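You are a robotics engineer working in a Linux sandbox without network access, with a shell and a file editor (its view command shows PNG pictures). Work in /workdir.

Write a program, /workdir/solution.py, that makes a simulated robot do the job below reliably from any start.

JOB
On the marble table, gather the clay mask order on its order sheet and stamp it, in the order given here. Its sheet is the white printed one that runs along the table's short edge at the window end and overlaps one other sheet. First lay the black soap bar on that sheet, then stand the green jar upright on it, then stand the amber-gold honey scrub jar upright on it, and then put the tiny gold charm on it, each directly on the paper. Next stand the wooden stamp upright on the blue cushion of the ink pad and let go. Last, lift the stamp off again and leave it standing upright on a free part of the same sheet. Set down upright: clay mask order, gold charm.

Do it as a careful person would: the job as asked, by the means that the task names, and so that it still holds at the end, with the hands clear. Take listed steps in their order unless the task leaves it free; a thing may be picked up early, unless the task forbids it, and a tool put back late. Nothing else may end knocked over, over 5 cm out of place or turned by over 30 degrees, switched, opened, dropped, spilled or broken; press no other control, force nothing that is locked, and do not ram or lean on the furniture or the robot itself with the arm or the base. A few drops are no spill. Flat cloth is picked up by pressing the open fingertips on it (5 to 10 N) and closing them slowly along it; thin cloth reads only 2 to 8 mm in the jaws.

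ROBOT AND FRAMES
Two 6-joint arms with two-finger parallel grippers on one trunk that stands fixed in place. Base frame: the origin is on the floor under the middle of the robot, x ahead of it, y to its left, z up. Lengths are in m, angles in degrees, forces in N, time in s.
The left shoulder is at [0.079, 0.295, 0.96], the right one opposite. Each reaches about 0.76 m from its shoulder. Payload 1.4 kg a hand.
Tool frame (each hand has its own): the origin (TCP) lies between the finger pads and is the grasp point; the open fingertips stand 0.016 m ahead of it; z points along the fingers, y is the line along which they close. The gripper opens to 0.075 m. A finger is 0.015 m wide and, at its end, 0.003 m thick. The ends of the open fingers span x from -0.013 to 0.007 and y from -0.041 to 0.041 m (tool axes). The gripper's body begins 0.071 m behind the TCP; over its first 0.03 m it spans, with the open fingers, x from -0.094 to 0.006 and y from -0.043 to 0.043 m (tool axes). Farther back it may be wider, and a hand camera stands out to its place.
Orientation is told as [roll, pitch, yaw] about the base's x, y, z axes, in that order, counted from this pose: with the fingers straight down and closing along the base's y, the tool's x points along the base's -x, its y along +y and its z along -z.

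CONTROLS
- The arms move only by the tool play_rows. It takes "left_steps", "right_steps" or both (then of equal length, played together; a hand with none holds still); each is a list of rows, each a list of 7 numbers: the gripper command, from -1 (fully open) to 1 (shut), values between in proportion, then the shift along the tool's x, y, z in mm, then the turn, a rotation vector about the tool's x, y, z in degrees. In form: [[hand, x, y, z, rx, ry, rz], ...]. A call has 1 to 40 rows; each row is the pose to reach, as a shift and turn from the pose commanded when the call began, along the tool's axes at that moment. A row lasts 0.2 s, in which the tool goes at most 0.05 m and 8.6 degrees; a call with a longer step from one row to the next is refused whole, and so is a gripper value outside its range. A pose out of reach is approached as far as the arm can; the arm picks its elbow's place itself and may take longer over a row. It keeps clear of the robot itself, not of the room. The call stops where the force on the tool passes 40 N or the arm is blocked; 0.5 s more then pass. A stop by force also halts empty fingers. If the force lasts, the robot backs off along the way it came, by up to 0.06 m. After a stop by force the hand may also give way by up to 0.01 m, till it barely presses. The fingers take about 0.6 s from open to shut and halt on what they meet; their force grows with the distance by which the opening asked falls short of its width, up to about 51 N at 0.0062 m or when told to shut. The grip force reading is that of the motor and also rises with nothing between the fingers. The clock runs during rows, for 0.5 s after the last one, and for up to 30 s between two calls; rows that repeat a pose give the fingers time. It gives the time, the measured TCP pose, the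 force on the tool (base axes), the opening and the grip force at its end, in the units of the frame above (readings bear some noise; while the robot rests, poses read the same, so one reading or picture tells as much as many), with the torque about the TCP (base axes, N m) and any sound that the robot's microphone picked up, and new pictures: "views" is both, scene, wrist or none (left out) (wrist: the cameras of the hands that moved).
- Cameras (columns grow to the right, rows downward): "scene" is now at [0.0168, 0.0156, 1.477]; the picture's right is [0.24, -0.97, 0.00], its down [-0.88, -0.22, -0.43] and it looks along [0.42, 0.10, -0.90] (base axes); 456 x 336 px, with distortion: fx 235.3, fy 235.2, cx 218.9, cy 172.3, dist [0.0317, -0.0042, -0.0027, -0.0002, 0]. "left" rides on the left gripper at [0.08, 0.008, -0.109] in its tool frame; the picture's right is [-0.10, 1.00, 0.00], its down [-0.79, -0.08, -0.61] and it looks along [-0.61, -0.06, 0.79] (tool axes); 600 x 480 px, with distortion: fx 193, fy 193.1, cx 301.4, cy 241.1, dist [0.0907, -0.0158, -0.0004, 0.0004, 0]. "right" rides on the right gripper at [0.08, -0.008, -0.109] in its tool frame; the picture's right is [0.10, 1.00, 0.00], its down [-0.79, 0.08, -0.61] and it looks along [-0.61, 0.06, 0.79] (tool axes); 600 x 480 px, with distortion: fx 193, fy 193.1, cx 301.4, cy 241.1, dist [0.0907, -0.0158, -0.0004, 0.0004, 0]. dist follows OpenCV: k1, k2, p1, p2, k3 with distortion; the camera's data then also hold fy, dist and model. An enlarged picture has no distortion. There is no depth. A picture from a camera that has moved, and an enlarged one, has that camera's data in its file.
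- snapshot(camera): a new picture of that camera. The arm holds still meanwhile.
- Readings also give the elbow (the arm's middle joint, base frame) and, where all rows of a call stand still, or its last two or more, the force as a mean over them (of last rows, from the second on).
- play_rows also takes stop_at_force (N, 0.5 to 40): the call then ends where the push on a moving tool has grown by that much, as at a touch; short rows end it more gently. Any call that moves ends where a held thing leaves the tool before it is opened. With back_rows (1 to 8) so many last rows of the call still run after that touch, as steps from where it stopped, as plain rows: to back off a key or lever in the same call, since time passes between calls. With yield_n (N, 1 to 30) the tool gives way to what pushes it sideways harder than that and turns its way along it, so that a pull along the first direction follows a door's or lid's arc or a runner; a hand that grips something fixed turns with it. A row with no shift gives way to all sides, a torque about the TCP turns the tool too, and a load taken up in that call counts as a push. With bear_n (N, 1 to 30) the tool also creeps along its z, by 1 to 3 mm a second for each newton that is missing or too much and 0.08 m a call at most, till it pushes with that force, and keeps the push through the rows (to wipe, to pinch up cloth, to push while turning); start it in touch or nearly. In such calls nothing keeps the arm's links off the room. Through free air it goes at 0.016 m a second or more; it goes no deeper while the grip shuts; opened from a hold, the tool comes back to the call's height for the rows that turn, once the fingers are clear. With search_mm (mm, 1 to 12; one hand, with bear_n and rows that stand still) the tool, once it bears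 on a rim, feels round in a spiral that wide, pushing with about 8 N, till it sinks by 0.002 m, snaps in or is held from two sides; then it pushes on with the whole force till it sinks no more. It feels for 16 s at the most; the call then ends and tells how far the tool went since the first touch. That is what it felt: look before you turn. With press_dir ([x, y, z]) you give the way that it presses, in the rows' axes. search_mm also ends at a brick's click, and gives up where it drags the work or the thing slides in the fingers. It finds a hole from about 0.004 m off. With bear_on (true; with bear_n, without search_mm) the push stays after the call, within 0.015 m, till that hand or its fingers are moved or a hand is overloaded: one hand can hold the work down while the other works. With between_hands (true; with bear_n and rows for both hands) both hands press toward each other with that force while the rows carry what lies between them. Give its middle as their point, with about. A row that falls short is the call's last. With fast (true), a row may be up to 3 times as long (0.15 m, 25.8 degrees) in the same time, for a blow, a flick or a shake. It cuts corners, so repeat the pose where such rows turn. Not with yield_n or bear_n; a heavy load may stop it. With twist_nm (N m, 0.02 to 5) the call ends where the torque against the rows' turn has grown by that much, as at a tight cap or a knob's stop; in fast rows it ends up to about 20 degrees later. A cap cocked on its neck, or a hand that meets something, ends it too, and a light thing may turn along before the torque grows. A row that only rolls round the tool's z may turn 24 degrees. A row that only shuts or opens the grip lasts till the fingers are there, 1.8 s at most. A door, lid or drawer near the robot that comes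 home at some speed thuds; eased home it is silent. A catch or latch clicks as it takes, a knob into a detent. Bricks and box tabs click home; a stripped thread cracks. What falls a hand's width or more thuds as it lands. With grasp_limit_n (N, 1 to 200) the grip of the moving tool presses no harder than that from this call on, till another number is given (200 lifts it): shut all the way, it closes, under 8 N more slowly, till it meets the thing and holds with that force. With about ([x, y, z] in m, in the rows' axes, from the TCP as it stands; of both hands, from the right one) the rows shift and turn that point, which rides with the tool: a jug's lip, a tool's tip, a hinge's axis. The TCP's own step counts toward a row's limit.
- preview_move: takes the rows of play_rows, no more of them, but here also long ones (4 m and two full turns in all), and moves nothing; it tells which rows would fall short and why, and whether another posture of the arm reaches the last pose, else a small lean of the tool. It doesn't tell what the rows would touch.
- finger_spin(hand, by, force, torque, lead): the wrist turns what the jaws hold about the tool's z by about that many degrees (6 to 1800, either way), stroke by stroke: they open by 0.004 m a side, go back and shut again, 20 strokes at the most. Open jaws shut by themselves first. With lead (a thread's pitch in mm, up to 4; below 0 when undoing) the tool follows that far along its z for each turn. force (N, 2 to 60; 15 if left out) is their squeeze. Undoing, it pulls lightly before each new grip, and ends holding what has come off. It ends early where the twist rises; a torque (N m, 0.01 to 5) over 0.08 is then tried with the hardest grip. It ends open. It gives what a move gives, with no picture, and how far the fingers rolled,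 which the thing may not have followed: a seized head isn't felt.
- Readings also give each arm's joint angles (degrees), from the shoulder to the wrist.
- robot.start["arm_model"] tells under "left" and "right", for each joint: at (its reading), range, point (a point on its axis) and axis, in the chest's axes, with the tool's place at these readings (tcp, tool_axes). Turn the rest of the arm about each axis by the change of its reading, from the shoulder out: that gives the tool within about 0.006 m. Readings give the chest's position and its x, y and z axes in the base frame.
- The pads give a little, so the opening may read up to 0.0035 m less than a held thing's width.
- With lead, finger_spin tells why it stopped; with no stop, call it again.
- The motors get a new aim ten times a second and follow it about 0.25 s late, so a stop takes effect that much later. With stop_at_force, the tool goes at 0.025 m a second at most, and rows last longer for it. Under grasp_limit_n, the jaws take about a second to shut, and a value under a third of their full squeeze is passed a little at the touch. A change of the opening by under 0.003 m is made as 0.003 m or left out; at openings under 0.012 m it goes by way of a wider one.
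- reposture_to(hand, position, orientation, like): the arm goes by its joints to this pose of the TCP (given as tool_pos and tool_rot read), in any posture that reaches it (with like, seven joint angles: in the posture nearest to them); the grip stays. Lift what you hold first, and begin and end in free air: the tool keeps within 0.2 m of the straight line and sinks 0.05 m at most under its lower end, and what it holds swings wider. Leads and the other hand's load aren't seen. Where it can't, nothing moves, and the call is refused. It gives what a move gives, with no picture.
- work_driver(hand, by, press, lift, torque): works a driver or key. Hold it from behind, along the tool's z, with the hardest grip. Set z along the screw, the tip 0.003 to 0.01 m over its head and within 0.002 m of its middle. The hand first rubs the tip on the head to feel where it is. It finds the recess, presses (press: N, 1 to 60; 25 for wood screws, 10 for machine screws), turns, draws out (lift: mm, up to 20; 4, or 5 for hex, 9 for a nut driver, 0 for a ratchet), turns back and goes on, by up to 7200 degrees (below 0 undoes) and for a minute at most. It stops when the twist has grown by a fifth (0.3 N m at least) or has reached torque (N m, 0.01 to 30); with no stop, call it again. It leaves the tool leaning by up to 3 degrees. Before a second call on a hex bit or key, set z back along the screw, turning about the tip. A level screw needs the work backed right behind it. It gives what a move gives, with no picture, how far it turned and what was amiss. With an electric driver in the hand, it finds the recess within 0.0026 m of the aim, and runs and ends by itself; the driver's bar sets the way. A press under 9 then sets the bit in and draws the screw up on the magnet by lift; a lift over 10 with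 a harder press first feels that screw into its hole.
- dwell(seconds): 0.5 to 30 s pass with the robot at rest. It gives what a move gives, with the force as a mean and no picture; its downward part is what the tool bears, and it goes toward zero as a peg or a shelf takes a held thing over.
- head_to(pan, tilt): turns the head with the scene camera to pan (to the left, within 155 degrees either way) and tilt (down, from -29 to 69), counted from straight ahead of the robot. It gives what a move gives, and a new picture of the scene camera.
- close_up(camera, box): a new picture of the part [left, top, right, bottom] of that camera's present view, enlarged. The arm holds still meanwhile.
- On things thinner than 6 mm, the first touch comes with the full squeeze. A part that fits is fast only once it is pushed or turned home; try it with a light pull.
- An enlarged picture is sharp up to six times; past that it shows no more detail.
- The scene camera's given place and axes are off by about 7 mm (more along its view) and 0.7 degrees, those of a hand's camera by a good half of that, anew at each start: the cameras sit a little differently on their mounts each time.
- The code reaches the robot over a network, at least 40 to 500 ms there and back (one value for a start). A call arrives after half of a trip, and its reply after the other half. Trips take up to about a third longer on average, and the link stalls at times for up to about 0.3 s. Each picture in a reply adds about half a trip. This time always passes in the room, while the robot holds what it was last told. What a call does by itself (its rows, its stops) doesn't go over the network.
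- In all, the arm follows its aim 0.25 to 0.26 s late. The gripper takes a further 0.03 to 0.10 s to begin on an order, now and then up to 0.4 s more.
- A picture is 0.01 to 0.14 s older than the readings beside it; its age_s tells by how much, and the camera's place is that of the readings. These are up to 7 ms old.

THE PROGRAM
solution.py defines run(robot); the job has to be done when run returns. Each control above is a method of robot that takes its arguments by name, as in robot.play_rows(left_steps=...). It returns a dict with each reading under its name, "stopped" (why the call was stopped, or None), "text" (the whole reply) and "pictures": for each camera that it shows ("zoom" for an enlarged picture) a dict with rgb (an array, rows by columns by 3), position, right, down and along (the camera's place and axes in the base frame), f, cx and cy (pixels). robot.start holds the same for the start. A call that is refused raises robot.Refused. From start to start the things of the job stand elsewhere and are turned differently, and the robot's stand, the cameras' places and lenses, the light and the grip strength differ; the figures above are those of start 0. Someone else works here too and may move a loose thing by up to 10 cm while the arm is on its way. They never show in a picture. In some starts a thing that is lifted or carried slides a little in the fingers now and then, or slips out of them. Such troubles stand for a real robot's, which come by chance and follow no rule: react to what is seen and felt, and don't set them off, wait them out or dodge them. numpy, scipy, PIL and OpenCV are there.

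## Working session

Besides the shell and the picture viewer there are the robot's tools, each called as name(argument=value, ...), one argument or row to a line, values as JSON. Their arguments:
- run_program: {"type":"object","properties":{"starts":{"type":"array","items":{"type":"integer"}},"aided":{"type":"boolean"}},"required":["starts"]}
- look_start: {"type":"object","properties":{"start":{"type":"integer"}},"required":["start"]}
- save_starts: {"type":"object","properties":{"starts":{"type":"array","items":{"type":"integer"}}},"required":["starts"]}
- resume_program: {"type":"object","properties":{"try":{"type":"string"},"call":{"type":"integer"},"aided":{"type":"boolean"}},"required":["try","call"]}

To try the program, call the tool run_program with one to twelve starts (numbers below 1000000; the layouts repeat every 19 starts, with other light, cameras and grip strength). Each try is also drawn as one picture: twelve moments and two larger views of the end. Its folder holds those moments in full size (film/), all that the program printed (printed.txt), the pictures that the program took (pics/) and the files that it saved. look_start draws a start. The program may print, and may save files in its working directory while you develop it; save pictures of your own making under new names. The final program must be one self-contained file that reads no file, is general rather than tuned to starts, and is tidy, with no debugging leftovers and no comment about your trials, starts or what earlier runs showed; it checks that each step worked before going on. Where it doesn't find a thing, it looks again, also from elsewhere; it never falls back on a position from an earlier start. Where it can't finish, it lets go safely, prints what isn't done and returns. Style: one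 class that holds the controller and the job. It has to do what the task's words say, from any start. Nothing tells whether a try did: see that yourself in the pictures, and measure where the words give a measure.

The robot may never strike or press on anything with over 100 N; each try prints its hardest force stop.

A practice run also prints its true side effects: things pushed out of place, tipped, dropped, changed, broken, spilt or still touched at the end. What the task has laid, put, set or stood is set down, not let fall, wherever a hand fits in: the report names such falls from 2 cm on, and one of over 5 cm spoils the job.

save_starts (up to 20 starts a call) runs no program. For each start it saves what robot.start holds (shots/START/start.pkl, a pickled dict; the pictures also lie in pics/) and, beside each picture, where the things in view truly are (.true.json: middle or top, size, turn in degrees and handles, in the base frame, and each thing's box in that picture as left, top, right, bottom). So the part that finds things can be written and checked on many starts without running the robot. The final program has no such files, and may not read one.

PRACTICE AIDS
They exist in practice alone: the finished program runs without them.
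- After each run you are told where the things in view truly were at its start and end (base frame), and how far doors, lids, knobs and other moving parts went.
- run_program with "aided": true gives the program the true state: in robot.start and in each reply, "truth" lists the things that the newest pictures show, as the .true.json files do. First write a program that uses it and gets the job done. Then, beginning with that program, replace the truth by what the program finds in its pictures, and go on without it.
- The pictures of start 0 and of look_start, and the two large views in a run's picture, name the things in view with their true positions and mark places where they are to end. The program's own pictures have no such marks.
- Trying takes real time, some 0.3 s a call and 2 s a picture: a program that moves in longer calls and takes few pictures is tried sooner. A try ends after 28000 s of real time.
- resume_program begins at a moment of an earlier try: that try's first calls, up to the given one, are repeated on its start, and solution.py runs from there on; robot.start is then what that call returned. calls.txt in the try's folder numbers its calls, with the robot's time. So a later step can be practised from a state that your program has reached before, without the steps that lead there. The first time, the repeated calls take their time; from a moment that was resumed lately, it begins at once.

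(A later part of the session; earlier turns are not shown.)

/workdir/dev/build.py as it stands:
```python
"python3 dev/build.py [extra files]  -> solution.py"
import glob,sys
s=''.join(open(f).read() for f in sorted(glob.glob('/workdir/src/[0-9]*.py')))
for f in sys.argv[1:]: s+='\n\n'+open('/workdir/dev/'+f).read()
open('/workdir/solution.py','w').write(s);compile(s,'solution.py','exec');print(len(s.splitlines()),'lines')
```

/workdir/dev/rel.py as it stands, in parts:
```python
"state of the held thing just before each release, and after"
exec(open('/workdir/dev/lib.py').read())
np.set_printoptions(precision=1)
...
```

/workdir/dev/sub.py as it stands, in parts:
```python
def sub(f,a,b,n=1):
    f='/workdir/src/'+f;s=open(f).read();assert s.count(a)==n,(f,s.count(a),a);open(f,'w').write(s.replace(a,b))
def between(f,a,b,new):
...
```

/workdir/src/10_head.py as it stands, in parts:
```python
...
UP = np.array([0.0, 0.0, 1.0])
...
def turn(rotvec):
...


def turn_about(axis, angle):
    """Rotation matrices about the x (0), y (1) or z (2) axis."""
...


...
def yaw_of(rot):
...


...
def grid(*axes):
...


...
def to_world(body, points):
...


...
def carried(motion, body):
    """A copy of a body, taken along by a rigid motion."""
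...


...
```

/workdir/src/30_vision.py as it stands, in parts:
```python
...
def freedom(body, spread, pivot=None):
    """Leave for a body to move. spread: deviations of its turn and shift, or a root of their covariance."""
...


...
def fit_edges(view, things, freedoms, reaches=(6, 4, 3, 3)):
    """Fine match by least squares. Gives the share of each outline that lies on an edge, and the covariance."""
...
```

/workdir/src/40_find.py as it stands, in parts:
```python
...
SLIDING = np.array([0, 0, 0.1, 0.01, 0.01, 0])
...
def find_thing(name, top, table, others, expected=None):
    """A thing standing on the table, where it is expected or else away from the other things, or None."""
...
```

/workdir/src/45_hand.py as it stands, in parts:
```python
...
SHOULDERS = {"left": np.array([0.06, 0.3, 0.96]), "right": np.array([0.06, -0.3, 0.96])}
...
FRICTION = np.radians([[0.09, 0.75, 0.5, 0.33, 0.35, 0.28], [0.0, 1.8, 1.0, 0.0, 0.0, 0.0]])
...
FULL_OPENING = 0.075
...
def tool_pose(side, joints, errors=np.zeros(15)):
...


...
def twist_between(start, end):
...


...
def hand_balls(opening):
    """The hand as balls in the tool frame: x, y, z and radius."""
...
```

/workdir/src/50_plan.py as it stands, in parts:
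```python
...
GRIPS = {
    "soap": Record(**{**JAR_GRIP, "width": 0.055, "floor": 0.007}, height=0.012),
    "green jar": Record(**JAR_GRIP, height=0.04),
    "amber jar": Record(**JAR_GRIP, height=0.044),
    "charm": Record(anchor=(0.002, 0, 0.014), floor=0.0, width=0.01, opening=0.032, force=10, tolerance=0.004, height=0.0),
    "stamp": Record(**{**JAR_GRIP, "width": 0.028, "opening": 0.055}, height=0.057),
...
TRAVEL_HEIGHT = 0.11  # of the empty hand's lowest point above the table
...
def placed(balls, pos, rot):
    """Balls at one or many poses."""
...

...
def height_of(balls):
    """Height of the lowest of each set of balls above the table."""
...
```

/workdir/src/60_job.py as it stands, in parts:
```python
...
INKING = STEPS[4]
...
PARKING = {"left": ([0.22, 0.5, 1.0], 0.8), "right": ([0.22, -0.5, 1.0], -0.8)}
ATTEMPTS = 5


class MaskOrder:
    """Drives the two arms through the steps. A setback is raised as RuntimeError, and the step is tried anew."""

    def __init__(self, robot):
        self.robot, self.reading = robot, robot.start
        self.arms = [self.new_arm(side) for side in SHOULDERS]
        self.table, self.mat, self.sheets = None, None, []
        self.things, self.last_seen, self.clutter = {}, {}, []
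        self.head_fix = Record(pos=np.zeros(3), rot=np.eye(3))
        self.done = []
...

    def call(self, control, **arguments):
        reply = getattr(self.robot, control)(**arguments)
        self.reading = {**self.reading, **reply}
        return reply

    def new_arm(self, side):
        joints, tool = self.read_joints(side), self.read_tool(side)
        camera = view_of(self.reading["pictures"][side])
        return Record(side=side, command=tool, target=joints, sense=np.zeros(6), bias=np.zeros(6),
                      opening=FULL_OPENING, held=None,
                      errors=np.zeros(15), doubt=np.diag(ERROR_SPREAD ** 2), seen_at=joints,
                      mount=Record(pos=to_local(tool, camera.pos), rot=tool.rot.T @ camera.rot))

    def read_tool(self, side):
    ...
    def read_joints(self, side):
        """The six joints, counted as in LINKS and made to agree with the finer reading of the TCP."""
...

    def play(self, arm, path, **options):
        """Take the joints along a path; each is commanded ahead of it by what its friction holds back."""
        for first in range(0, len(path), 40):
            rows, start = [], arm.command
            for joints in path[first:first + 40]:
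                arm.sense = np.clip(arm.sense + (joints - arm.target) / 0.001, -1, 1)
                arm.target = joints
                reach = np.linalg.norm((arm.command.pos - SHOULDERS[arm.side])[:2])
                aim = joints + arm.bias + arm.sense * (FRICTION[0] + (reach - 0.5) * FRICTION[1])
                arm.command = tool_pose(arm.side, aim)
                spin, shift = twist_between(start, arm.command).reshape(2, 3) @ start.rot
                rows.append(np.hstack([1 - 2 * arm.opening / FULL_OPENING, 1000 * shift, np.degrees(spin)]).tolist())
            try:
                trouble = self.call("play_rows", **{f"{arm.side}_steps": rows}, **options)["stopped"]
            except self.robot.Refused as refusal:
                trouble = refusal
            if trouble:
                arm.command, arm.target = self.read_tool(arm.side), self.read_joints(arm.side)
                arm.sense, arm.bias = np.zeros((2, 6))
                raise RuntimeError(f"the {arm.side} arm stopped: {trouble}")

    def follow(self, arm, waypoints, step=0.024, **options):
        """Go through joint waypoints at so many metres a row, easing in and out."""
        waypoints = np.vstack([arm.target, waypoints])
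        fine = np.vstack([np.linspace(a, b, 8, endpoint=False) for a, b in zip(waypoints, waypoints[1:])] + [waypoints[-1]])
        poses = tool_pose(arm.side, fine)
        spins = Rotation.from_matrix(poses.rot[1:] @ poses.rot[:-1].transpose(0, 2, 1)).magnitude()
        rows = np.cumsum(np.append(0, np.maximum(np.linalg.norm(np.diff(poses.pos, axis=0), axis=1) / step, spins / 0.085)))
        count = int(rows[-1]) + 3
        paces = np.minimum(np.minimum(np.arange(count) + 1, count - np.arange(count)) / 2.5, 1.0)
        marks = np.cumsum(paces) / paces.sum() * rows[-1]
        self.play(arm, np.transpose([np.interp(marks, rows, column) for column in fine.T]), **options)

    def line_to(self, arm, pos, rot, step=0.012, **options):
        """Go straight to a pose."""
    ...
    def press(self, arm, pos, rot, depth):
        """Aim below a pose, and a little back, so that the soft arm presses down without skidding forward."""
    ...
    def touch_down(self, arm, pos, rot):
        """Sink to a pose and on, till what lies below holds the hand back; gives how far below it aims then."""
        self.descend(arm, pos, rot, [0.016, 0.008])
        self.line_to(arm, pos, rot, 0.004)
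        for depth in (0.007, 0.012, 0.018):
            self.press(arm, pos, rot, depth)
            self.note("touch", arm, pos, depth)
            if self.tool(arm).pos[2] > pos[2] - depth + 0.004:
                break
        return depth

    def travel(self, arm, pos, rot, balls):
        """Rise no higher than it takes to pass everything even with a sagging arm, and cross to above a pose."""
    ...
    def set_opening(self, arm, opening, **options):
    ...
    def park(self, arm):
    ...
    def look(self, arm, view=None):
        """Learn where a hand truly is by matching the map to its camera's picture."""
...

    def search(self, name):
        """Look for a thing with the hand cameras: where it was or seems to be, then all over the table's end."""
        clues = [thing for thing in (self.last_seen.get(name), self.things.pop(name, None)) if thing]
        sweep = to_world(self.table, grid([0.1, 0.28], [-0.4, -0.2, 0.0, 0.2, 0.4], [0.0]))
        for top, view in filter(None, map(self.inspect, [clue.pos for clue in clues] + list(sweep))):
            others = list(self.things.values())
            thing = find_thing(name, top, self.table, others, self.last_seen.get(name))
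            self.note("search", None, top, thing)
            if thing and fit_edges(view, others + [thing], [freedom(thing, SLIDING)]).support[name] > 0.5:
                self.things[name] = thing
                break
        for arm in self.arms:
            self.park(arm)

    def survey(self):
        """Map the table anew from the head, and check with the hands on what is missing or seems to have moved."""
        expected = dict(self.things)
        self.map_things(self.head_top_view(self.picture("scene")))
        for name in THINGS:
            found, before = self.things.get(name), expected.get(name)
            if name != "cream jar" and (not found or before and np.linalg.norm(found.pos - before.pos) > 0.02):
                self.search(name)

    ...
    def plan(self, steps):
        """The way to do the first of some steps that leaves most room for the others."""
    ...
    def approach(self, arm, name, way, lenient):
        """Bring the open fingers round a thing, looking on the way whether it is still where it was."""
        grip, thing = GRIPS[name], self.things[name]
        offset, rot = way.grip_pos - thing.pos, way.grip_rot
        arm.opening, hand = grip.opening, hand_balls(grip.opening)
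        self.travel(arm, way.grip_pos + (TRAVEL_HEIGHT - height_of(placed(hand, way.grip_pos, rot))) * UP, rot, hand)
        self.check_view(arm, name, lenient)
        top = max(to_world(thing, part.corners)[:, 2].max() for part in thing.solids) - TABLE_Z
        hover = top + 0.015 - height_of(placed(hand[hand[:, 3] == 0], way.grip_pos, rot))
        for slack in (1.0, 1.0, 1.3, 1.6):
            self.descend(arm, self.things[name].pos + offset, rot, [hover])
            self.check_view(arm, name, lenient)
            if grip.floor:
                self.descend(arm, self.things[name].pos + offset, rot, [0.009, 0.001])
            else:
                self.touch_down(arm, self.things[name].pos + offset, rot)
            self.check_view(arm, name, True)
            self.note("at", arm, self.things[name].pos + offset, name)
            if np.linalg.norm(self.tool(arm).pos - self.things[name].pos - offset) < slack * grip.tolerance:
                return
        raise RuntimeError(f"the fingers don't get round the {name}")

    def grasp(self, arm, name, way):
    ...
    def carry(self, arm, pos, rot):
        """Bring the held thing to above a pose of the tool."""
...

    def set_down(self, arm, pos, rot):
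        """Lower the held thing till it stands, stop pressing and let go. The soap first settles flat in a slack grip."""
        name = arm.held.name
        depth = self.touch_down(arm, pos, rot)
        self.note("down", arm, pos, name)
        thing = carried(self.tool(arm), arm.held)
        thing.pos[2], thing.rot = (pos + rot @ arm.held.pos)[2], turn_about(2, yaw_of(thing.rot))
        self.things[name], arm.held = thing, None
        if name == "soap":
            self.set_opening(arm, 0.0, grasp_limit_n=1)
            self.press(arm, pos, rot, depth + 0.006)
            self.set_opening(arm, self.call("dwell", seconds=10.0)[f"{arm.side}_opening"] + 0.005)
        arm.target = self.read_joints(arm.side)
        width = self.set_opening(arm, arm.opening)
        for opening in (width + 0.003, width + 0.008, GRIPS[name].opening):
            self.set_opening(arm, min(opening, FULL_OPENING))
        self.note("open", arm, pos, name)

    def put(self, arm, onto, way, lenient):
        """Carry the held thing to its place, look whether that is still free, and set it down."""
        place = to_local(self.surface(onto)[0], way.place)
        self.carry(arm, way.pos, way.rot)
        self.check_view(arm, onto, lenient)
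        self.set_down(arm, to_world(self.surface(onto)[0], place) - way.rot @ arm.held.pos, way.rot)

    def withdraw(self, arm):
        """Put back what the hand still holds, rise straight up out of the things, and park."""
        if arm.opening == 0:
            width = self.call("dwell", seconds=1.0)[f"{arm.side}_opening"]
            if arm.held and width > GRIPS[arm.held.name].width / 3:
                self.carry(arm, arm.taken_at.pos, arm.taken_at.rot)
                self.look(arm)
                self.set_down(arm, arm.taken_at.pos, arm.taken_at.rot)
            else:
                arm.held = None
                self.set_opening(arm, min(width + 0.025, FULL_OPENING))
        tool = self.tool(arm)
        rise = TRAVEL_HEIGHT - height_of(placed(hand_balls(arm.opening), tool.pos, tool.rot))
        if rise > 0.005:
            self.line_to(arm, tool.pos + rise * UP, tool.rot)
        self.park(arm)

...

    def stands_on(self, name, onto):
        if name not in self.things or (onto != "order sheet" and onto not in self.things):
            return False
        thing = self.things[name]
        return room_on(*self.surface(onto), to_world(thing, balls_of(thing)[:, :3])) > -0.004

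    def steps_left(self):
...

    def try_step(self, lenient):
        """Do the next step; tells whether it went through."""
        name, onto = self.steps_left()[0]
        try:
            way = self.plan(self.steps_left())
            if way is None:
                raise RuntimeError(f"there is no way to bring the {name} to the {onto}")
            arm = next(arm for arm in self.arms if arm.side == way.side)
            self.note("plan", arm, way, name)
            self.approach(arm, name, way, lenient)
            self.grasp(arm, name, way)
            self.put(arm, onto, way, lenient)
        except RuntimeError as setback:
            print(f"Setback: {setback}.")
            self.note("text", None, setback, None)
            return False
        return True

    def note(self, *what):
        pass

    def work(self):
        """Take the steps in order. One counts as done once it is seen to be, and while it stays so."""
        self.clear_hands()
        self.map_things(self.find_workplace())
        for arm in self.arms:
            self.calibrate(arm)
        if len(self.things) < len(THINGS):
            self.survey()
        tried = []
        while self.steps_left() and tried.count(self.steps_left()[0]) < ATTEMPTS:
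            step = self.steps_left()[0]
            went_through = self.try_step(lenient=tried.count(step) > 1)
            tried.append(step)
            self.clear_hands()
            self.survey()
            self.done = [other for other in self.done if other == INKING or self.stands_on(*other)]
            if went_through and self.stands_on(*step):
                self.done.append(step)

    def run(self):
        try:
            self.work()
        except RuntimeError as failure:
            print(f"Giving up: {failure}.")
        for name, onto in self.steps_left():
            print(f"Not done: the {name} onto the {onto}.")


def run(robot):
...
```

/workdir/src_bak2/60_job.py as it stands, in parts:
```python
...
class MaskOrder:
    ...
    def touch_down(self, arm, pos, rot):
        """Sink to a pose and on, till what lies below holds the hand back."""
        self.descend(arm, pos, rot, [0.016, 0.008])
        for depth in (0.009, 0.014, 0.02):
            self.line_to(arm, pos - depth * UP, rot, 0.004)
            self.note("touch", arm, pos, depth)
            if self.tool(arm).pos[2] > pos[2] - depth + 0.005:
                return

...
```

```bash
cd /workdir; cat src/40_find.py src/45_hand.py; cat dev/rec.py dev/dbg.py dev/brief.sh dev/sub.py
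```

```text
# ---------------------------------------------------------------- finding things in a top view

SLIDING = np.array([0, 0, 0.1, 0.01, 0.01, 0])
JARS = ("green jar", "amber jar", "cream jar")


def find_table(top):
    """The table, with its origin in the middle of the near short edge."""
    surface = cv2.GaussianBlur((top.colours[..., 0] > -0.45).astype(np.float32), (0, 0), 0.006 / top.cell)
    usable = cv2.erode(1 - top.blind, np.ones((3, 3)), iterations=int(0.02 / top.cell), borderValue=0) > 0
    rise = -np.dstack(np.gradient(surface))
    rows, columns = np.nonzero(usable & (np.linalg.norm(rise, axis=-1) > 30 * top.cell))
    points, inward = pixel_on_table(top, np.column_stack([columns, rows]))[:, :2], unit(rise[rows, columns])
    bins, width = np.arange(-1.5, 1.5, 0.005), TABLE_SIZE[1]
    options = []
    for yaw in np.radians(np.arange(-80, 80, 0.5)):
        ahead, left = turn_about(2, yaw)[:2, :2].T

        def votes(facing, places):
            return np.convolve(np.histogram(places[inward @ facing > 0.97], bins)[0], [1, 2, 3, 2, 1], "same")

        near = votes(ahead, points @ ahead)
        right_side, left_side = votes(left, points @ left + width / 2), votes(-left, points @ left - width / 2)
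        sides = np.max([np.roll(right_side, wider) + np.roll(left_side, -wider) - abs(wider)
                        for wider in range(-5, 6)], axis=0)
        origin = ahead * (bins[near.argmax()] + 0.015) + left * (bins[sides.argmax()] + 0.0025)
        options.append((near.max() + 0.5 * sides.max(), yaw, origin))
    _, yaw, origin = max(options, key=lambda option: option[0])
    return thing_at("table", origin, yaw)


def table_margin(table, points):
    """How far points lie inside the table's edges."""
    local = to_local(table, points)
    return np.minimum(local[..., 0], TABLE_SIZE[1] / 2 - np.abs(local[..., 1]))


def find_sheet(name, top, table, paper, marble, yaws, depths):
    """The sheet that best covers paper and is fringed by marble, some way in from the table's near edge."""
    cell, options = 0.003, []
    xs, ys = np.arange(depths[0] - 0.2, depths[1] + 0.2, cell), np.arange(-0.7, 0.7, cell)
    places = to_world(table, grid(xs, ys, [0.0])).reshape(len(xs), len(ys), 3)
    paper, marble = (sample(mask.astype(np.float32), project(top, places)) for mask in (paper, marble))
    allowed = ((xs > depths[0]) & (xs < depths[1]))[:, None]
    for yaw in np.radians(yaws):
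        inside = np.zeros((135, 135), np.float32)
        paint_hull(inside, (SHAPES[name].solids[0].corners @ turn_about(2, yaw).T)[:, 1::-1] / cell + 67, 1.0)
        fringe = cv2.dilate(inside, np.ones((5, 5))) - inside
        scores = allowed * (cv2.filter2D(paper - 4 * marble, -1, inside / inside.sum())
                            + cv2.filter2D(marble, -1, fringe / fringe.sum()))
        best = np.unravel_index(scores.argmax(), scores.shape)
        options.append((scores[best], places[best], yaw))
    score, place, yaw = max(options, key=lambda option: option[0])
    return thing_at(name, place, yaw_of(table.rot) + yaw) if score > 0.5 else None


def silhouette(view, things, grow=0):
    mask = np.zeros(view.blind.shape, np.uint8)
    for thing in things:
        for part in thing.solids:
            paint_hull(mask, project(view, to_world(thing, part.corners)), 1)
    return cv2.dilate(mask, np.ones((2 * grow + 1,) * 2, np.uint8))


def find_sheets(top, table):
    """The order sheet, which runs along the near edge, and the sheet that overlaps it."""
    paper, marble = likeness(top, "paper"), likeness(top, "marble")
    paper, marble = paper > np.maximum(marble, 0.5), marble > np.maximum(paper, 0.5)
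    order = find_sheet("order sheet", top, table, paper, marble, np.arange(-24, 25, 1.0), (0.1, 0.3))
    if order is None:
        return None
    rest = paper & (silhouette(top, [order]) == 0)
    other = find_sheet("other sheet", top, table, rest, marble, np.arange(60, 121, 1.0), (0.2, 0.5))
    return None if other is None else [order, other]


def find_mat(top, table):
    """The placemat, a landmark for the hand cameras: the largest patch of its colour on the table."""
    size = int(0.012 / top.cell)
    mask = cv2.morphologyEx((likeness(top, "mat") > 0.4).astype(np.uint8), cv2.MORPH_OPEN, np.ones((size, size)))
    contours = cv2.findContours(mask, cv2.RETR_EXTERNAL, cv2.CHAIN_APPROX_NONE)[0]
    for contour in sorted(contours, key=cv2.contourArea, reverse=True):
        rim = pixel_on_table(top, cv2.approxPolyDP(cv2.convexHull(contour), 1.0, True)[:, 0], 0.002)
        if cv2.contourArea(contour) * top.cell ** 2 > 0.03 and table_margin(table, rim).min() > 0.03:
            middle = on_table(rim.mean(0))
            part = solid(np.vstack([rim - 0.0005 * UP, rim + 0.0005 * UP]) - middle, "mat")
            mat = Record(name="placemat", solids=[part], pos=middle, rot=np.eye(3))
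            line = outline(top, [mat], 2.0)
            offsets, seen = edge_offsets(top, line, 4)
            pixels, normals = (line.pixels + offsets[:, None] * line.normals)[seen], line.normals[seen]
            part.at = to_local(mat, pixel_on_table(top, pixels, 0.002))
            outward = unit(pixel_on_table(top, pixels + normals) - pixel_on_table(top, pixels))
            part.along, part.faces = np.cross(outward, UP), (UP + 0.001 * outward, 0.001 * outward - UP)
            return mat
    return None


def match_paints(top, thing, taken, shift):
    """Slide a thing by up to some pixels to where the picture best shows its paints; gives the score."""
    parts = sorted(thing.solids, key=lambda part: -np.linalg.norm(to_world(thing, part.centre) - top.pos))
    hulls = [project(top, to_world(thing, part.corners)) for part in parts]
    low = np.floor(np.vstack(hulls).min(0)).astype(int) - 6
    size = np.ceil(np.vstack(hulls).max(0)).astype(int) + 7 - low
    paints = ["plain"] + sorted({part.paint for part in parts if part.paint in PAINTS})
    labels = np.full(size[::-1], 255, np.uint8)
    for part, hull in zip(parts, hulls):
        paint_hull(labels, hull - low, paints.index(part.paint) if part.paint in PAINTS else 254)
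    near, far = (cv2.dilate((labels != 255).astype(np.uint8), np.ones((n, n))) for n in (5, 11))
    labels[far > near] = 0
    window = np.dstack(np.meshgrid(*[np.arange(a - shift, a + n + shift) for a, n in zip(low, size)]))
    scores, count = 1.0, 0
    for k, paint in enumerate(paints):
        stencil = (labels == k).astype(np.float32)
        if stencil.sum() > 8:
            seen = sample(likeness(top, paint).astype(np.float32), window, cv2.INTER_NEAREST)
            if paint == "plain":
                seen = np.maximum(seen, 0.7 * sample(taken, window, cv2.INTER_NEAREST), dtype=np.float32)
            scores = scores * np.maximum(cv2.matchTemplate(seen, stencil, cv2.TM_CCORR) / stencil.sum(), 0)
            count += 1
    row, column = np.unravel_index(scores.argmax(), scores.shape)
    pixel = project(top, thing.pos)
    thing.pos = thing.pos + pixel_on_table(top, pixel + [column - shift, row - shift]) - pixel_on_table(top, pixel)
    return scores[row, column] ** (1 / count)


def find_thing(name, top, table, others, expected=None):
    """A thing standing on the table, where it is expected or else away from the other things, or None."""
    shape, small = SHAPES[name], name == "charm"
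    taken = silhouette(top, others, 1)
    hints = cv2.GaussianBlur((likeness(top, shape.key) * (1 - taken)).astype(np.float32), (0, 0),
                             (0.002 if small else 0.005) / top.cell)
    if small:
        hints *= cv2.blur(likeness(top, "plain").astype(np.float32), (int(0.035 / top.cell),) * 2) > 0.5
    rows, columns = np.nonzero((hints > 0.25) & (hints == cv2.dilate(hints, np.ones((int(0.04 / top.cell),) * 2))))
    seeds = pixel_on_table(top, np.column_stack([columns, rows]), shape.key_height)
    usable = (table_margin(table, seeds) > 0.003) & (np.linalg.norm(seeds[:, :2], axis=1) < 1.0)
    options = []
    for seed in seeds[usable][np.argsort(-hints[rows, columns][usable])[:12]]:
        for yaw in np.arange(0, max(shape.period, 0.1), np.radians(10)):
            thing = thing_at(name, seed, yaw)
            thing.score = match_paints(top, thing, taken, int((0.006 if small else 0.04) / top.cell))
            free = not sample(taken, project(top, thing.pos + shape.key_height * UP)[None, None], cv2.INTER_NEAREST)
            if free and table_margin(table, thing.pos) > 0:
                options.append(thing)
    if expected is not None:
        thing = Record(**vars(expected))
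        thing.score = 1.3 * match_paints(top, thing, taken, int(0.005 / top.cell))
        options.append(thing)
    for thing in sorted(options, key=lambda thing: -thing.score):
        rivals = [thing_at(other, thing.pos) for other in JARS if name in JARS and other != name]
        if thing.score > max([0.45] + [match_paints(top, rival, taken, int(0.005 / top.cell)) for rival in rivals]):
            return thing
    return None


def find_clutter(top, table, known):
    """Boxes around whatever else is on the table and doesn't look like marble or paper."""
    cells = np.dstack(np.meshgrid(*[np.arange(n) for n in top.blind.shape[::-1]]))
    places = pixel_on_table(top, cells)
    odd = (top.colours[..., 1] < -0.3) | (top.colours[..., 1] > 0.6) | (top.colours[..., 0] < -0.8)
    odd &= (table_margin(table, places) > 0.012) & (np.linalg.norm(places[..., :2], axis=-1) < 1.05)
    odd &= (top.blind == 0) & (silhouette(top, known, int(0.01 / top.cell)) == 0)
    odd = cv2.morphologyEx(odd.astype(np.uint8), cv2.MORPH_OPEN, np.ones((int(0.012 / top.cell),) * 2))
    clutter = []
    for contour in cv2.findContours(odd, cv2.RETR_EXTERNAL, cv2.CHAIN_APPROX_NONE)[0]:
        rim = pixel_on_table(top, contour[:, 0])
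        middle = on_table(rim.mean(0))
        clutter.append(Record(name="clutter", pos=middle, rot=np.eye(3),
                              solids=[solid(np.vstack([rim, rim + 0.05 * UP]) - middle, step=1.0)]))
    return clutter


# ---------------------------------------------------------------- the arms and hands

SHOULDERS = {"left": np.array([0.06, 0.3, 0.96]), "right": np.array([0.06, -0.3, 0.96])}
# For heading, shoulder, elbow and the three wrist joints: the axis, and the link that follows.
LINKS = ((2, (0.02, 0.0, 0.0)), (1, (0.0, 0.0, 0.264)), (1, (-0.06, 0.0, 0.245)),
         (1, (0.0, 0.0, 0.074)), (0, (0.0, 0.0, 0.0)), (2, (0.044, 0.0, 0.1663)))
STRAIGHT_ELBOW = np.arctan2(0.06, 0.245)
JOINT_RANGES = np.radians([[-140, -85, 34, -86, -86, -116], [140, 115, 170, 86, 86, 116]])
# How far friction leaves each joint behind its command: at half a metre of reach, and per metre more.
FRICTION = np.radians([[0.09, 0.75, 0.5, 0.33, 0.35, 0.28], [0.0, 1.8, 1.0, 0.0, 0.0, 0.0]])
# What the readings miss: six joint offsets, a shift of the whole arm, a turn and a shift of the hand.
ERROR_SPREAD = np.array([0.015, 0.025, 0.025, 0.07, 0.03, 0.04] + [0.008] * 3 + [0.008] * 3 + [0.003] * 3)
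ERROR_DRIFT = np.array([0.002, 0.003, 0.003, 0.005, 0.004, 0.004] + [0.001] * 3 + [0.002] * 3 + [0.0005] * 3)
FULL_OPENING = 0.075
FINGERTIP = np.array([0.0065, 0.0017, 0.0141])  # the tip of its silhouette in the tool frame, with y counted from the pad
# Sections of a finger: z, x of its back edge, thickness.
FINGER = ((0.016, -0.007, 0.003), (0.006, -0.014, 0.005), (-0.005, -0.023, 0.008), (-0.017, -0.033, 0.014),
          (-0.03, -0.046, 0.021), (-0.046, -0.094, 0.027), (-0.062, -0.094, 0.03))


def leaning(heading, tilt, cant=0.0):
    """The tool's orientation with the fingers tilted forward along a heading, and canted sideways."""
    return turn_about(2, heading) @ turn_about(0, cant) @ turn_about(1, -tilt) @ FINGERS_DOWN


def tool_pose(side, joints, errors=np.zeros(15)):
    pos, rot = SHOULDERS[side] + errors[6:9], np.eye(3)
    for k, (axis, link) in enumerate(LINKS):
        rot = rot @ turn_about(axis, joints[..., k] + errors[k])
        pos = pos + rot @ link
    return Record(pos=pos + rot @ errors[12:], rot=rot @ turn(errors[9:12]))


def joints_for(side, pos, rot, errors=np.zeros(15)):
    """Joint readings that bring the tool to poses, or toward them with the elbow just past its range."""
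    rot = rot @ turn(-errors[9:12])
    wrist = pos - rot @ (errors[12:] + LINKS[5][1]) - SHOULDERS[side] - errors[6:9]
    heading = np.arctan2(wrist[..., 1], wrist[..., 0])
    local = turn_about(2, -heading) @ rot
    pitch = np.arctan2(local[..., 0, 2], local[..., 2, 2]) % (2 * np.pi)
    out = np.hypot(wrist[..., 0], wrist[..., 1]) - LINKS[0][1][0] - LINKS[3][1][2] * np.sin(pitch)
    up = wrist[..., 2] - LINKS[3][1][2] * np.cos(pitch)
    upper, lower = np.linalg.norm([LINKS[1][1], LINKS[2][1]], axis=1)
    bend = np.arccos(np.clip((out ** 2 + up ** 2 - upper ** 2 - lower ** 2) / (2 * upper * lower), -1, 1))
    bend = np.maximum(bend, JOINT_RANGES[0, 2] - 0.02 - STRAIGHT_ELBOW + errors[2])
    shoulder = np.arctan2(out, up) - np.arctan2(lower * np.sin(bend), upper + lower * np.cos(bend))
    elbow = bend + STRAIGHT_ELBOW
    return np.stack([heading, shoulder, elbow, pitch - shoulder - elbow, -np.arcsin(np.clip(local[..., 1, 2], -1, 1)),
                     np.arctan2(local[..., 1, 0], local[..., 1, 1])], -1) - errors[:6]


def joint_margin(joints):
    return np.minimum(joints - JOINT_RANGES[0], JOINT_RANGES[1] - joints).min(-1)


def twist_between(start, end):
    return np.concatenate([turn_between(start.rot, end.rot), end.pos - start.pos])


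def error_rates(side, joints, errors):
    """How the tool turns and shifts with each of the errors; the first six are also the joints' rates."""
    pose = tool_pose(side, joints, errors)
    return np.transpose([twist_between(pose, tool_pose(side, joints, errors + 1e-5 * step)) / 1e-5
                         for step in np.eye(len(errors))])


def finger_points(opening, side):
    return np.array([(x, side * (opening / 2 + y), z) for z, back, thickness in FINGER for y in (0.0, thickness)
                     for x in np.linspace(back, 0.0065, 2 + int(-back / 0.025))])


def hand_balls(opening):
    """The hand as balls in the tool frame: x, y, z and radius."""
    palm = grid(np.linspace(-0.094, 0.006, 5), np.linspace(-0.043, 0.043, 5), [-0.071])
    points = np.vstack([finger_points(opening, -1), finger_points(opening, 1), palm])
    camera = [(0.085, y, -0.117, 0.018) for y in (-0.008, 0.008)] + [(x, 0.0, -0.109, 0.008) for x in (0.02, 0.04, 0.06)]
    motors = [(-0.044, 0.0, -0.105, 0.035), (-0.044, 0.0, -0.165, 0.06), (0.03, 0.0, -0.17, 0.03)]
    return np.vstack([np.column_stack([points, np.zeros(len(points))]), camera, motors])


def mask_hand(view, tool, opening):
    """Mark the pixels of a hand camera's view that show the hand itself."""
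    for side in (-1, 1):
        finger = finger_points(opening, side)
        for part in (finger[finger[:, 2] > -0.02], finger[finger[:, 2] < -0.01]):
            paint_hull(view.blind, project(view, to_world(tool, part)), 1)
    paint_hull(view.blind, project(view, to_world(tool, grid((-0.094, 0.008), (-0.05, 0.05), (-0.06, -0.112)))), 1)
    view.blind = cv2.dilate(view.blind, np.ones((7, 7)))


def fingertip_shift(lightness, camera):
    """Where the TCP is seen in the tool frame, from the open fingertips against a light ground, or None."""
    zoom, seen = 4, []
    tips = np.array([FINGERTIP * [1, side, 1] + [0, side * FULL_OPENING / 2, 0] for side in (-1, 1)])
    for expected in project(camera, tips):
        window = np.dstack(np.meshgrid(*[np.arange(-30, 30, 1 / zoom)] * 2)) + expected
        patch = sample(lightness, window, cv2.INTER_CUBIC)
        dark, light = np.percentile(patch, [2, 60])
        _, labels, stats, _ = cv2.connectedComponentsWithStats((patch < (dark + light) / 2).astype(np.uint8))
        finger = np.bincount(labels[-1], minlength=2)[1:].argmax() + 1
        if light < 1.6 * dark or finger >= len(stats) or stats[finger, cv2.CC_STAT_TOP] == 0:
            return None
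        row = stats[finger, cv2.CC_STAT_TOP]
        columns = np.flatnonzero(labels[min(row + zoom, len(labels) - 1)] == finger)
        if not 0 < len(columns) < 7 * zoom:
            return None
        seen.append([window[row, columns, 0].mean(), window[row, 0, 1] - 0.3])
    shift = np.zeros(3)
    for _ in range(4):
        misfit = (seen - project(camera, tips + shift)).ravel()
        rates = [(project(camera, tips + shift + 1e-5 * axis) - project(camera, tips + shift)).ravel() / 1e-5
                 for axis in np.eye(3)]
        shift += np.linalg.lstsq(np.transpose(rates), misfit, rcond=None)[0]
    return shift if np.abs(misfit).max() < 2.0 and np.linalg.norm(shift) < 0.04 else None
import pickle,time,traceback
np.set_printoptions(precision=2,suppress=True,linewidth=220)
class Recorder:
    def __init__(s,robot): s.robot=robot;s.start=robot.start;s.Refused=robot.Refused;s.i=0;s.log=[('start',{},robot.start)]
    def __getattr__(s,name):
        def f(**kw):
            r=getattr(s.robot,name)(**kw);s.log.append((name,kw,r));s.i+=1;return r
        return f
    def save(s):
        out=[]
        for n,kw,r in s.log:
            r=dict(r);r['pictures']={k:{**p,'rgb':cv2.imencode('.png',np.asarray(p['rgb'],np.uint8))[1]} for k,p in r.get('pictures',{}).items()};out.append((n,kw,r))
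        pickle.dump(out,open('log.pkl','wb'))
import sys
SHOTS=False
class Debug(MaskOrder):
    lines=[]
    def say(s,*a): s.lines.append(f"[{getattr(s.robot,'i',len(s.robot.log)-1)}] "+' '.join(str(x) for x in a))
    def note(s,tag,arm,x,name):
        R=s.reading;d=arm and arm.side
        if tag=='plan':
            z=x.grip_rot[:,2];s.say('PLAN',name,d,'cost',round(float(x.cost),1),'tilt',round(np.degrees(np.arccos(-z[2]))),'to',x.place[:2]*1000)
        elif tag=='map':
            s.say('MAP',' '.join(f"{k[:5]}({1000*t.pos[0]:.0f},{1000*t.pos[1]:.0f} {t.score:.2f} {x.support[k]:.1f})" for k,t in s.things.items()),f"sheet {x.support['order sheet']:.1f}")
        elif tag=='search':
            s.say(' search',name and (name.name,name.pos*1000,round(float(name.score),2)))
        elif tag=='look':
            s.say(' look',round(x.share,2),np.degrees(x.twist[:3]).round(1),(x.twist[3:]*1000).round(1),' '.join(f"{k[:5]} {v:.1f}/{x.points[k]}" for k,v in x.support.items() if x.points[k]),((x.things[name].pos-s.things[name].pos)[:2]*1000).round(1) if name in s.things else '')
        elif tag=='text': s.say(' ',x)
        else:
            s.say(' ',tag,name,((s.tool(arm).pos-x)*1000).round(1),'F',R[d+'_force'],'w',R[d+'_opening'],R[d+'_grip_force'])
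            if SHOTS and tag in('at','grip','down','open'): s.robot.close_up(camera=d,box=[200,160,400,320])
def run(robot):
    robot=Recorder(robot);J=Debug(robot)
    try: J.run()
    except Exception: traceback.print_exc(file=sys.stdout)
    robot.save();open('notes.txt','w').write('\n'.join(J.lines)+'\n')
for r in "$@"; do echo "== $r"; cat runs/$r/printed.txt | head -20; grep -v -e look -e touch -e MAP runs/$r/notes.txt | sed 's/ F \[[^]]*\]//' | cut -c1-110 | awk '/PLAN/{printf "\n%s |",$0;next}{ $1=""; printf "%s;",$0}' | sed 's/  */ /g; s/ green jar \[/[/g; s/ amber jar \[/[/g; s/ soap \[/[/g; s/ charm \[/[/g; s/ stamp \[/[/g'; echo; done
def sub(f,a,b,n=1):
    f='/workdir/src/'+f;s=open(f).read();assert s.count(a)==n,(f,s.count(a),a);open(f,'w').write(s.replace(a,b))
def between(f,a,b,new):
    f='/workdir/src/'+f;s=open(f).read();i=s.index(a);j=s.index(b,i) if b else len(s);open(f,'w').write(s[:i]+new+s[j:])
```

```bash
cd /workdir; cp -r src src_bak4; cat > /tmp/e1.py <<'EOF'
import sys; sys.path.insert(0,'/workdir/dev')
from sub import *
F='60_job.py'
between(F,'    def call(self, control','    def new_arm','''    def call(self, control, **arguments):
        try:
            reply = getattr(self.robot, control)(**arguments)
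        except self.robot.Refused as refusal:
            raise RuntimeError(f"{control} was refused: {refusal}") from refusal
        self.reading = {**self.reading, **reply}
        return reply

''')
sub(F,'opening=FULL_OPENING, held=None,','opening=FULL_OPENING, clear_opening=FULL_OPENING, held=None, taken_at=None,')
between(F,'    def play(self','    def follow(self','''    def commands_for(self, arm, path):
        """Poses to command, one a row, for a path of the joints; each aims ahead by what friction holds back."""
        poses = [arm.command]
        for joints in path:
            arm.sense, arm.target = np.clip(arm.sense + (joints - arm.target) / 0.001, -1, 1), joints
            reach = np.linalg.norm((poses[-1].pos - SHOULDERS[arm.side])[:2])
            aim = tool_pose(arm.side, joints + arm.bias + arm.sense * (FRICTION[0] + (reach - 0.5) * FRICTION[1]))
            spin, shift = twist_between(aim, poses[-1]).reshape(2, 3)
            rows = int(max(np.linalg.norm(spin) / 0.145, np.linalg.norm(shift) / 0.048)) + 1
            poses += [Record(pos=aim.pos + share * shift, rot=turn(share * spin) @ aim.rot)
                      for share in np.arange(rows)[::-1] / rows]
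        return poses[1:]

    def play(self, arm, path, **options):
        """Take the joints along a path, with the fingers going to the arm's opening."""
        poses = self.commands_for(arm, path)
        for first in range(0, len(poses), 40):
            rows, start = [], arm.command
            for arm.command in poses[first:first + 40]:
                spin, shift = twist_between(start, arm.command).reshape(2, 3) @ start.rot
                rows.append(np.hstack([1 - 2 * arm.opening / FULL_OPENING, 1000 * shift, np.degrees(spin)]).tolist())
            stopped = self.call("play_rows", **{f"{arm.side}_steps": rows}, **options)["stopped"]
            if stopped:
                arm.command, arm.target = self.read_tool(arm.side), self.read_joints(arm.side)
                arm.sense, arm.bias = np.zeros((2, 6))
                raise RuntimeError(f"the {arm.side} arm stopped: {stopped}")

''')
sub(F,'''        """Sink to a pose and on, till what lies below holds the hand back; gives how far below it aims then."""''',
'''        """Sink to a pose and on, till what lies below holds the hand back."""''')
sub(F,'''                break
        return depth
''','''                break
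''')
between(F,'    def search(self, name)','    def survey','''    def search(self, name):
        """Look for a thing with the hand cameras: where it was or seems to be, then all over the table's end."""
        best = self.things.pop(name, None)
        clues = [thing.pos for thing in (self.last_seen.get(name), best) if thing]
        sweep = to_world(self.table, grid([0.1, 0.28], [-0.4, -0.2, 0.0, 0.2, 0.4], [0.0]))
        for top, view in filter(None, map(self.inspect, clues + list(sweep))):
            others = list(self.things.values())
            thing = find_thing(name, top, self.table, others, self.last_seen.get(name))
            self.note("search", None, top, thing)
            if thing and fit_edges(view, others + [thing], [freedom(thing, SLIDING)]).support[name] > 0.5:
                best = thing
                break
        if best:
            self.things[name] = best
        for arm in self.arms:
            self.park(arm)

''')
sub(F,'''        arm.opening, hand = grip.opening, hand_balls(grip.opening)
''','''        arm.opening, arm.clear_opening, hand = grip.opening, grip.opening, hand_balls(grip.opening)
''')
between(F,'    def set_down(self','    def put(self','''    def set_down(self, arm, pos, rot):
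        """Lower the held thing till it stands."""
        self.touch_down(arm, pos, rot)
        self.note("down", arm, pos, arm.held.name)
        thing = carried(self.tool(arm), arm.held)
        thing.pos[2], thing.rot = (pos + rot @ arm.held.pos)[2], turn_about(2, yaw_of(thing.rot))
        self.things[thing.name], arm.held = thing, None

    def settle(self, arm):
        """Let a thing that has been set down sink flat in a slack grip, while the hand presses on."""
        aim = tool_pose(arm.side, arm.target, arm.errors)
        self.set_opening(arm, 0.0, grasp_limit_n=1)
        self.press(arm, aim.pos, aim.rot, 0.006)
        self.set_opening(arm, self.call("dwell", seconds=10.0)[f"{arm.side}_opening"] + 0.005)

    def let_go(self, arm):
        """Stop pressing, then open the fingers by stages."""
        arm.held, arm.target = None, self.read_joints(arm.side)
        width = self.set_opening(arm, arm.opening)
        for opening in (width + 0.003, width + 0.008, arm.clear_opening):
            self.set_opening(arm, min(opening, FULL_OPENING))
        self.note("open", arm, self.tool(arm).pos, "")

''')
between(F,'    def withdraw(self','    def stands_on','''    def put_back(self, arm, in_place):
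        """Set the held thing down where it was taken, or else right below the hand."""
        pos, rot = arm.taken_at.pos, arm.taken_at.rot
        if in_place:
            tool = self.tool(arm)
            pos, rot = np.append(tool.pos[:2], pos[2]), tool.rot
        else:
            self.carry(arm, pos, rot)
            self.look(arm)
        self.set_down(arm, pos, rot)

    def withdraw(self, arm, in_place):
        """Put back what the hand still holds, let go, rise straight up out of the things, and park."""
        if arm.held and self.call("dwell", seconds=1.0)[f"{arm.side}_opening"] > GRIPS[arm.held.name].width / 3:
            self.put_back(arm, in_place)
        if arm.opening < arm.clear_opening:
            self.let_go(arm)
        tool = self.tool(arm)
        rise = TRAVEL_HEIGHT - height_of(placed(hand_balls(arm.opening), tool.pos, tool.rot))
        if rise > 0.005:
            self.line_to(arm, tool.pos + rise * UP, tool.rot)
        self.park(arm)

    def clear_hands(self):
        for attempt in range(4):
            try:
                for arm in self.arms:
                    self.withdraw(arm, in_place=attempt > 1)
                return
            except SETBACKS as setback:
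                print(f"Setback: {setback}.")
        raise RuntimeError("the hands don't get clear")

''')
between(F,'    def try_step(self','    def note(self','''    def do_step(self, name, onto, lenient):
        way = self.plan(self.steps_left())
        if way is None:
            raise RuntimeError(f"there is no way to bring the {name} to the {onto}")
        arm = next(arm for arm in self.arms if arm.side == way.side)
        self.note("plan", arm, way, name)
        self.approach(arm, name, way, lenient)
        self.grasp(arm, name, way)
        self.put(arm, onto, way, lenient)
        self.done.append((name, onto))
        if name == "soap":
            self.settle(arm)

''')
between(F,'            went_through = self.try_step','    def run(self)','''            try:
                self.do_step(*step, lenient=tried.count(step) > 1)
            except SETBACKS as setback:
                print(f"Setback: {setback}.")
                self.note("text", None, setback, None)
            tried.append(step)
            self.clear_hands()
            self.survey()
            self.done = [other for other in self.done if other == INKING != step or self.stands_on(*other)]

''')
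sub(F,'''        except RuntimeError as failure:''','''        except SETBACKS as failure:''')
sub(F,'''ATTEMPTS = 5
''','''ATTEMPTS = 5
SETBACKS = (RuntimeError, ValueError)  # what a move or a check raises, and what a fit to a poor picture may
''')
sub(F,'''A setback is raised as RuntimeError, and the step is tried anew.''','''After a setback the hands withdraw and the step is tried anew.''')
sub('50_plan.py','"floor": 0.007','"floor": 0.005')
EOF
python3 /tmp/e1.py && python3 dev/build.py rec.py dbg.py && python3 -c "import solution" && cat dev/slip.py dev/track.py dev/rel.py | head -80
```

```text
1446 lines
"in-hand motion of held things, from aided logs: thing centre in the read tool frame, and tilt"
exec(open('/workdir/dev/lib.py').read())
for run in sys.argv[1:]:
    log=pickle.load(open(f'/workdir/runs/{run}/log.pkl','rb'));J=MaskOrder.__new__(MaskOrder);J.reading=log[0][2];cur=None;out=[]
    for i,(n,kw,r) in enumerate(log):
        J.reading={**J.reading,**r}
        if r.get('stopped'): out.append(f"STOP[{i}] {r['stopped']}")
        if n!='play_rows': continue
        s='left' if 'left_steps' in kw else 'right';shut=kw[s+'_steps'][-1][0]>0.99;tool=J.read_tool(s)
        T=[t for t in r['truth'] if t['name'] in TRUE and 'tilt' in t]
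        if shut and cur is None and T:
            t=min(T,key=lambda t:np.linalg.norm(t['centre']-tool.pos));cur=t['name'];p0=to_local(tool,np.array(t['centre']));tr=[];i0=i
        if cur and shut:
            t=[t for t in T if t['name']==cur]
            if t: tr.append(np.r_[(to_local(tool,np.array(t[0]['centre']))-p0)@tool.rot.T*1000,t[0]['tilt']])
        if cur and not shut:
            tr=np.array(tr);out.append(f"{TRUE[cur][:5]}[{i0}] dz{tr[:,2].min():.0f} t{tr[:,3].max():.0f}");cur=None
    print(run,' | '.join(out))
exec(open('/workdir/dev/lib.py').read())
log=load_log(sys.argv[1]);last={}
for i,(n,kw,r) in enumerate(log):
    for t in r.get('truth',[]):
        k=t['name']+('_top' if 'top' in t else '')
        if k not in TRUE and k!='ink pad_top': continue
        if len(sys.argv)>2 and not any(a in k for a in sys.argv[2:]): continue
        v=np.r_[np.array(t.get('centre',t.get('top')))*1000,t.get('yaw',0),t.get('tilt',0)]
        if k not in last or np.abs(v-last[k]).max()>1.5: print(i,r.get('clock'),n,k,v.round().tolist());last[k]=v
"state of the held thing just before each release, and after"
exec(open('/workdir/dev/lib.py').read())
np.set_printoptions(precision=1)
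want=sys.argv[1]
for run in sys.argv[2:]:
    log=pickle.load(open(f'/workdir/runs/{run}/log.pkl','rb'));J=MaskOrder.__new__(MaskOrder);J.reading=log[0][2];was=False;prev=None
    for i,(n,kw,r) in enumerate(log):
        J.reading={**J.reading,**r}
        if n!='play_rows': continue
        s='left' if 'left_steps' in kw else 'right';shut=kw[s+'_steps'][-1][0]>0.99;tool=J.read_tool(s)
        T=[t for t in r['truth'] if t['name'] in TRUE and 'tilt' in t and 'sheet' not in t['name']]
        if shut: prev=(tool,T,r[s+'_force'],[t for t in r['truth'] if t['name']=='clay mask order sheet'])
        elif was and prev[1]:
            t=min(prev[1],key=lambda t:np.linalg.norm(t['centre']-prev[0].pos))
            u=[x for x in T if x['name']==t['name']]
            if want in t['name'] and u:
                u=u[0];z=prev[0].rot[:,2];sh=prev[3] and prev[3][0]
                loc=''
                if sh:
                    c=np.array(sh['own_corners']);loc=(np.array([(t['centre']-c[2])@unit(c[3]-c[2]),(t['centre']-c[2])@unit(c[1]-c[2])])*1000).round()
                print(run,i,s[0],'z',t['centre'][2],'tilt',t['tilt'],'-> d',(np.array(u['centre'])-t['centre'])*1000,'dyaw',round(wrap(u['yaw']-t['yaw'],360)),'tilt',u['tilt'],'| lean',round(np.degrees(np.arccos(-z[2]))),'zdir',z[:2].round(2).tolist(),'on sheet',loc)
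        was=shut
```

```bash
cd /workdir; cat > /tmp/e2.py <<'EOF'
import sys; sys.path.insert(0,'/workdir/dev')
from sub import *
F='60_job.py'
sub(F,'''            self.done = [other for other in self.done if other == INKING != step or self.stands_on(*other)]
''','''            self.done = [other for other in self.done if self.stands_on(*other) or (other == INKING and other != step)]
''')
EOF
python3 /tmp/e2.py && python3 dev/build.py rec.py dbg.py
```

```text
1446 lines
```

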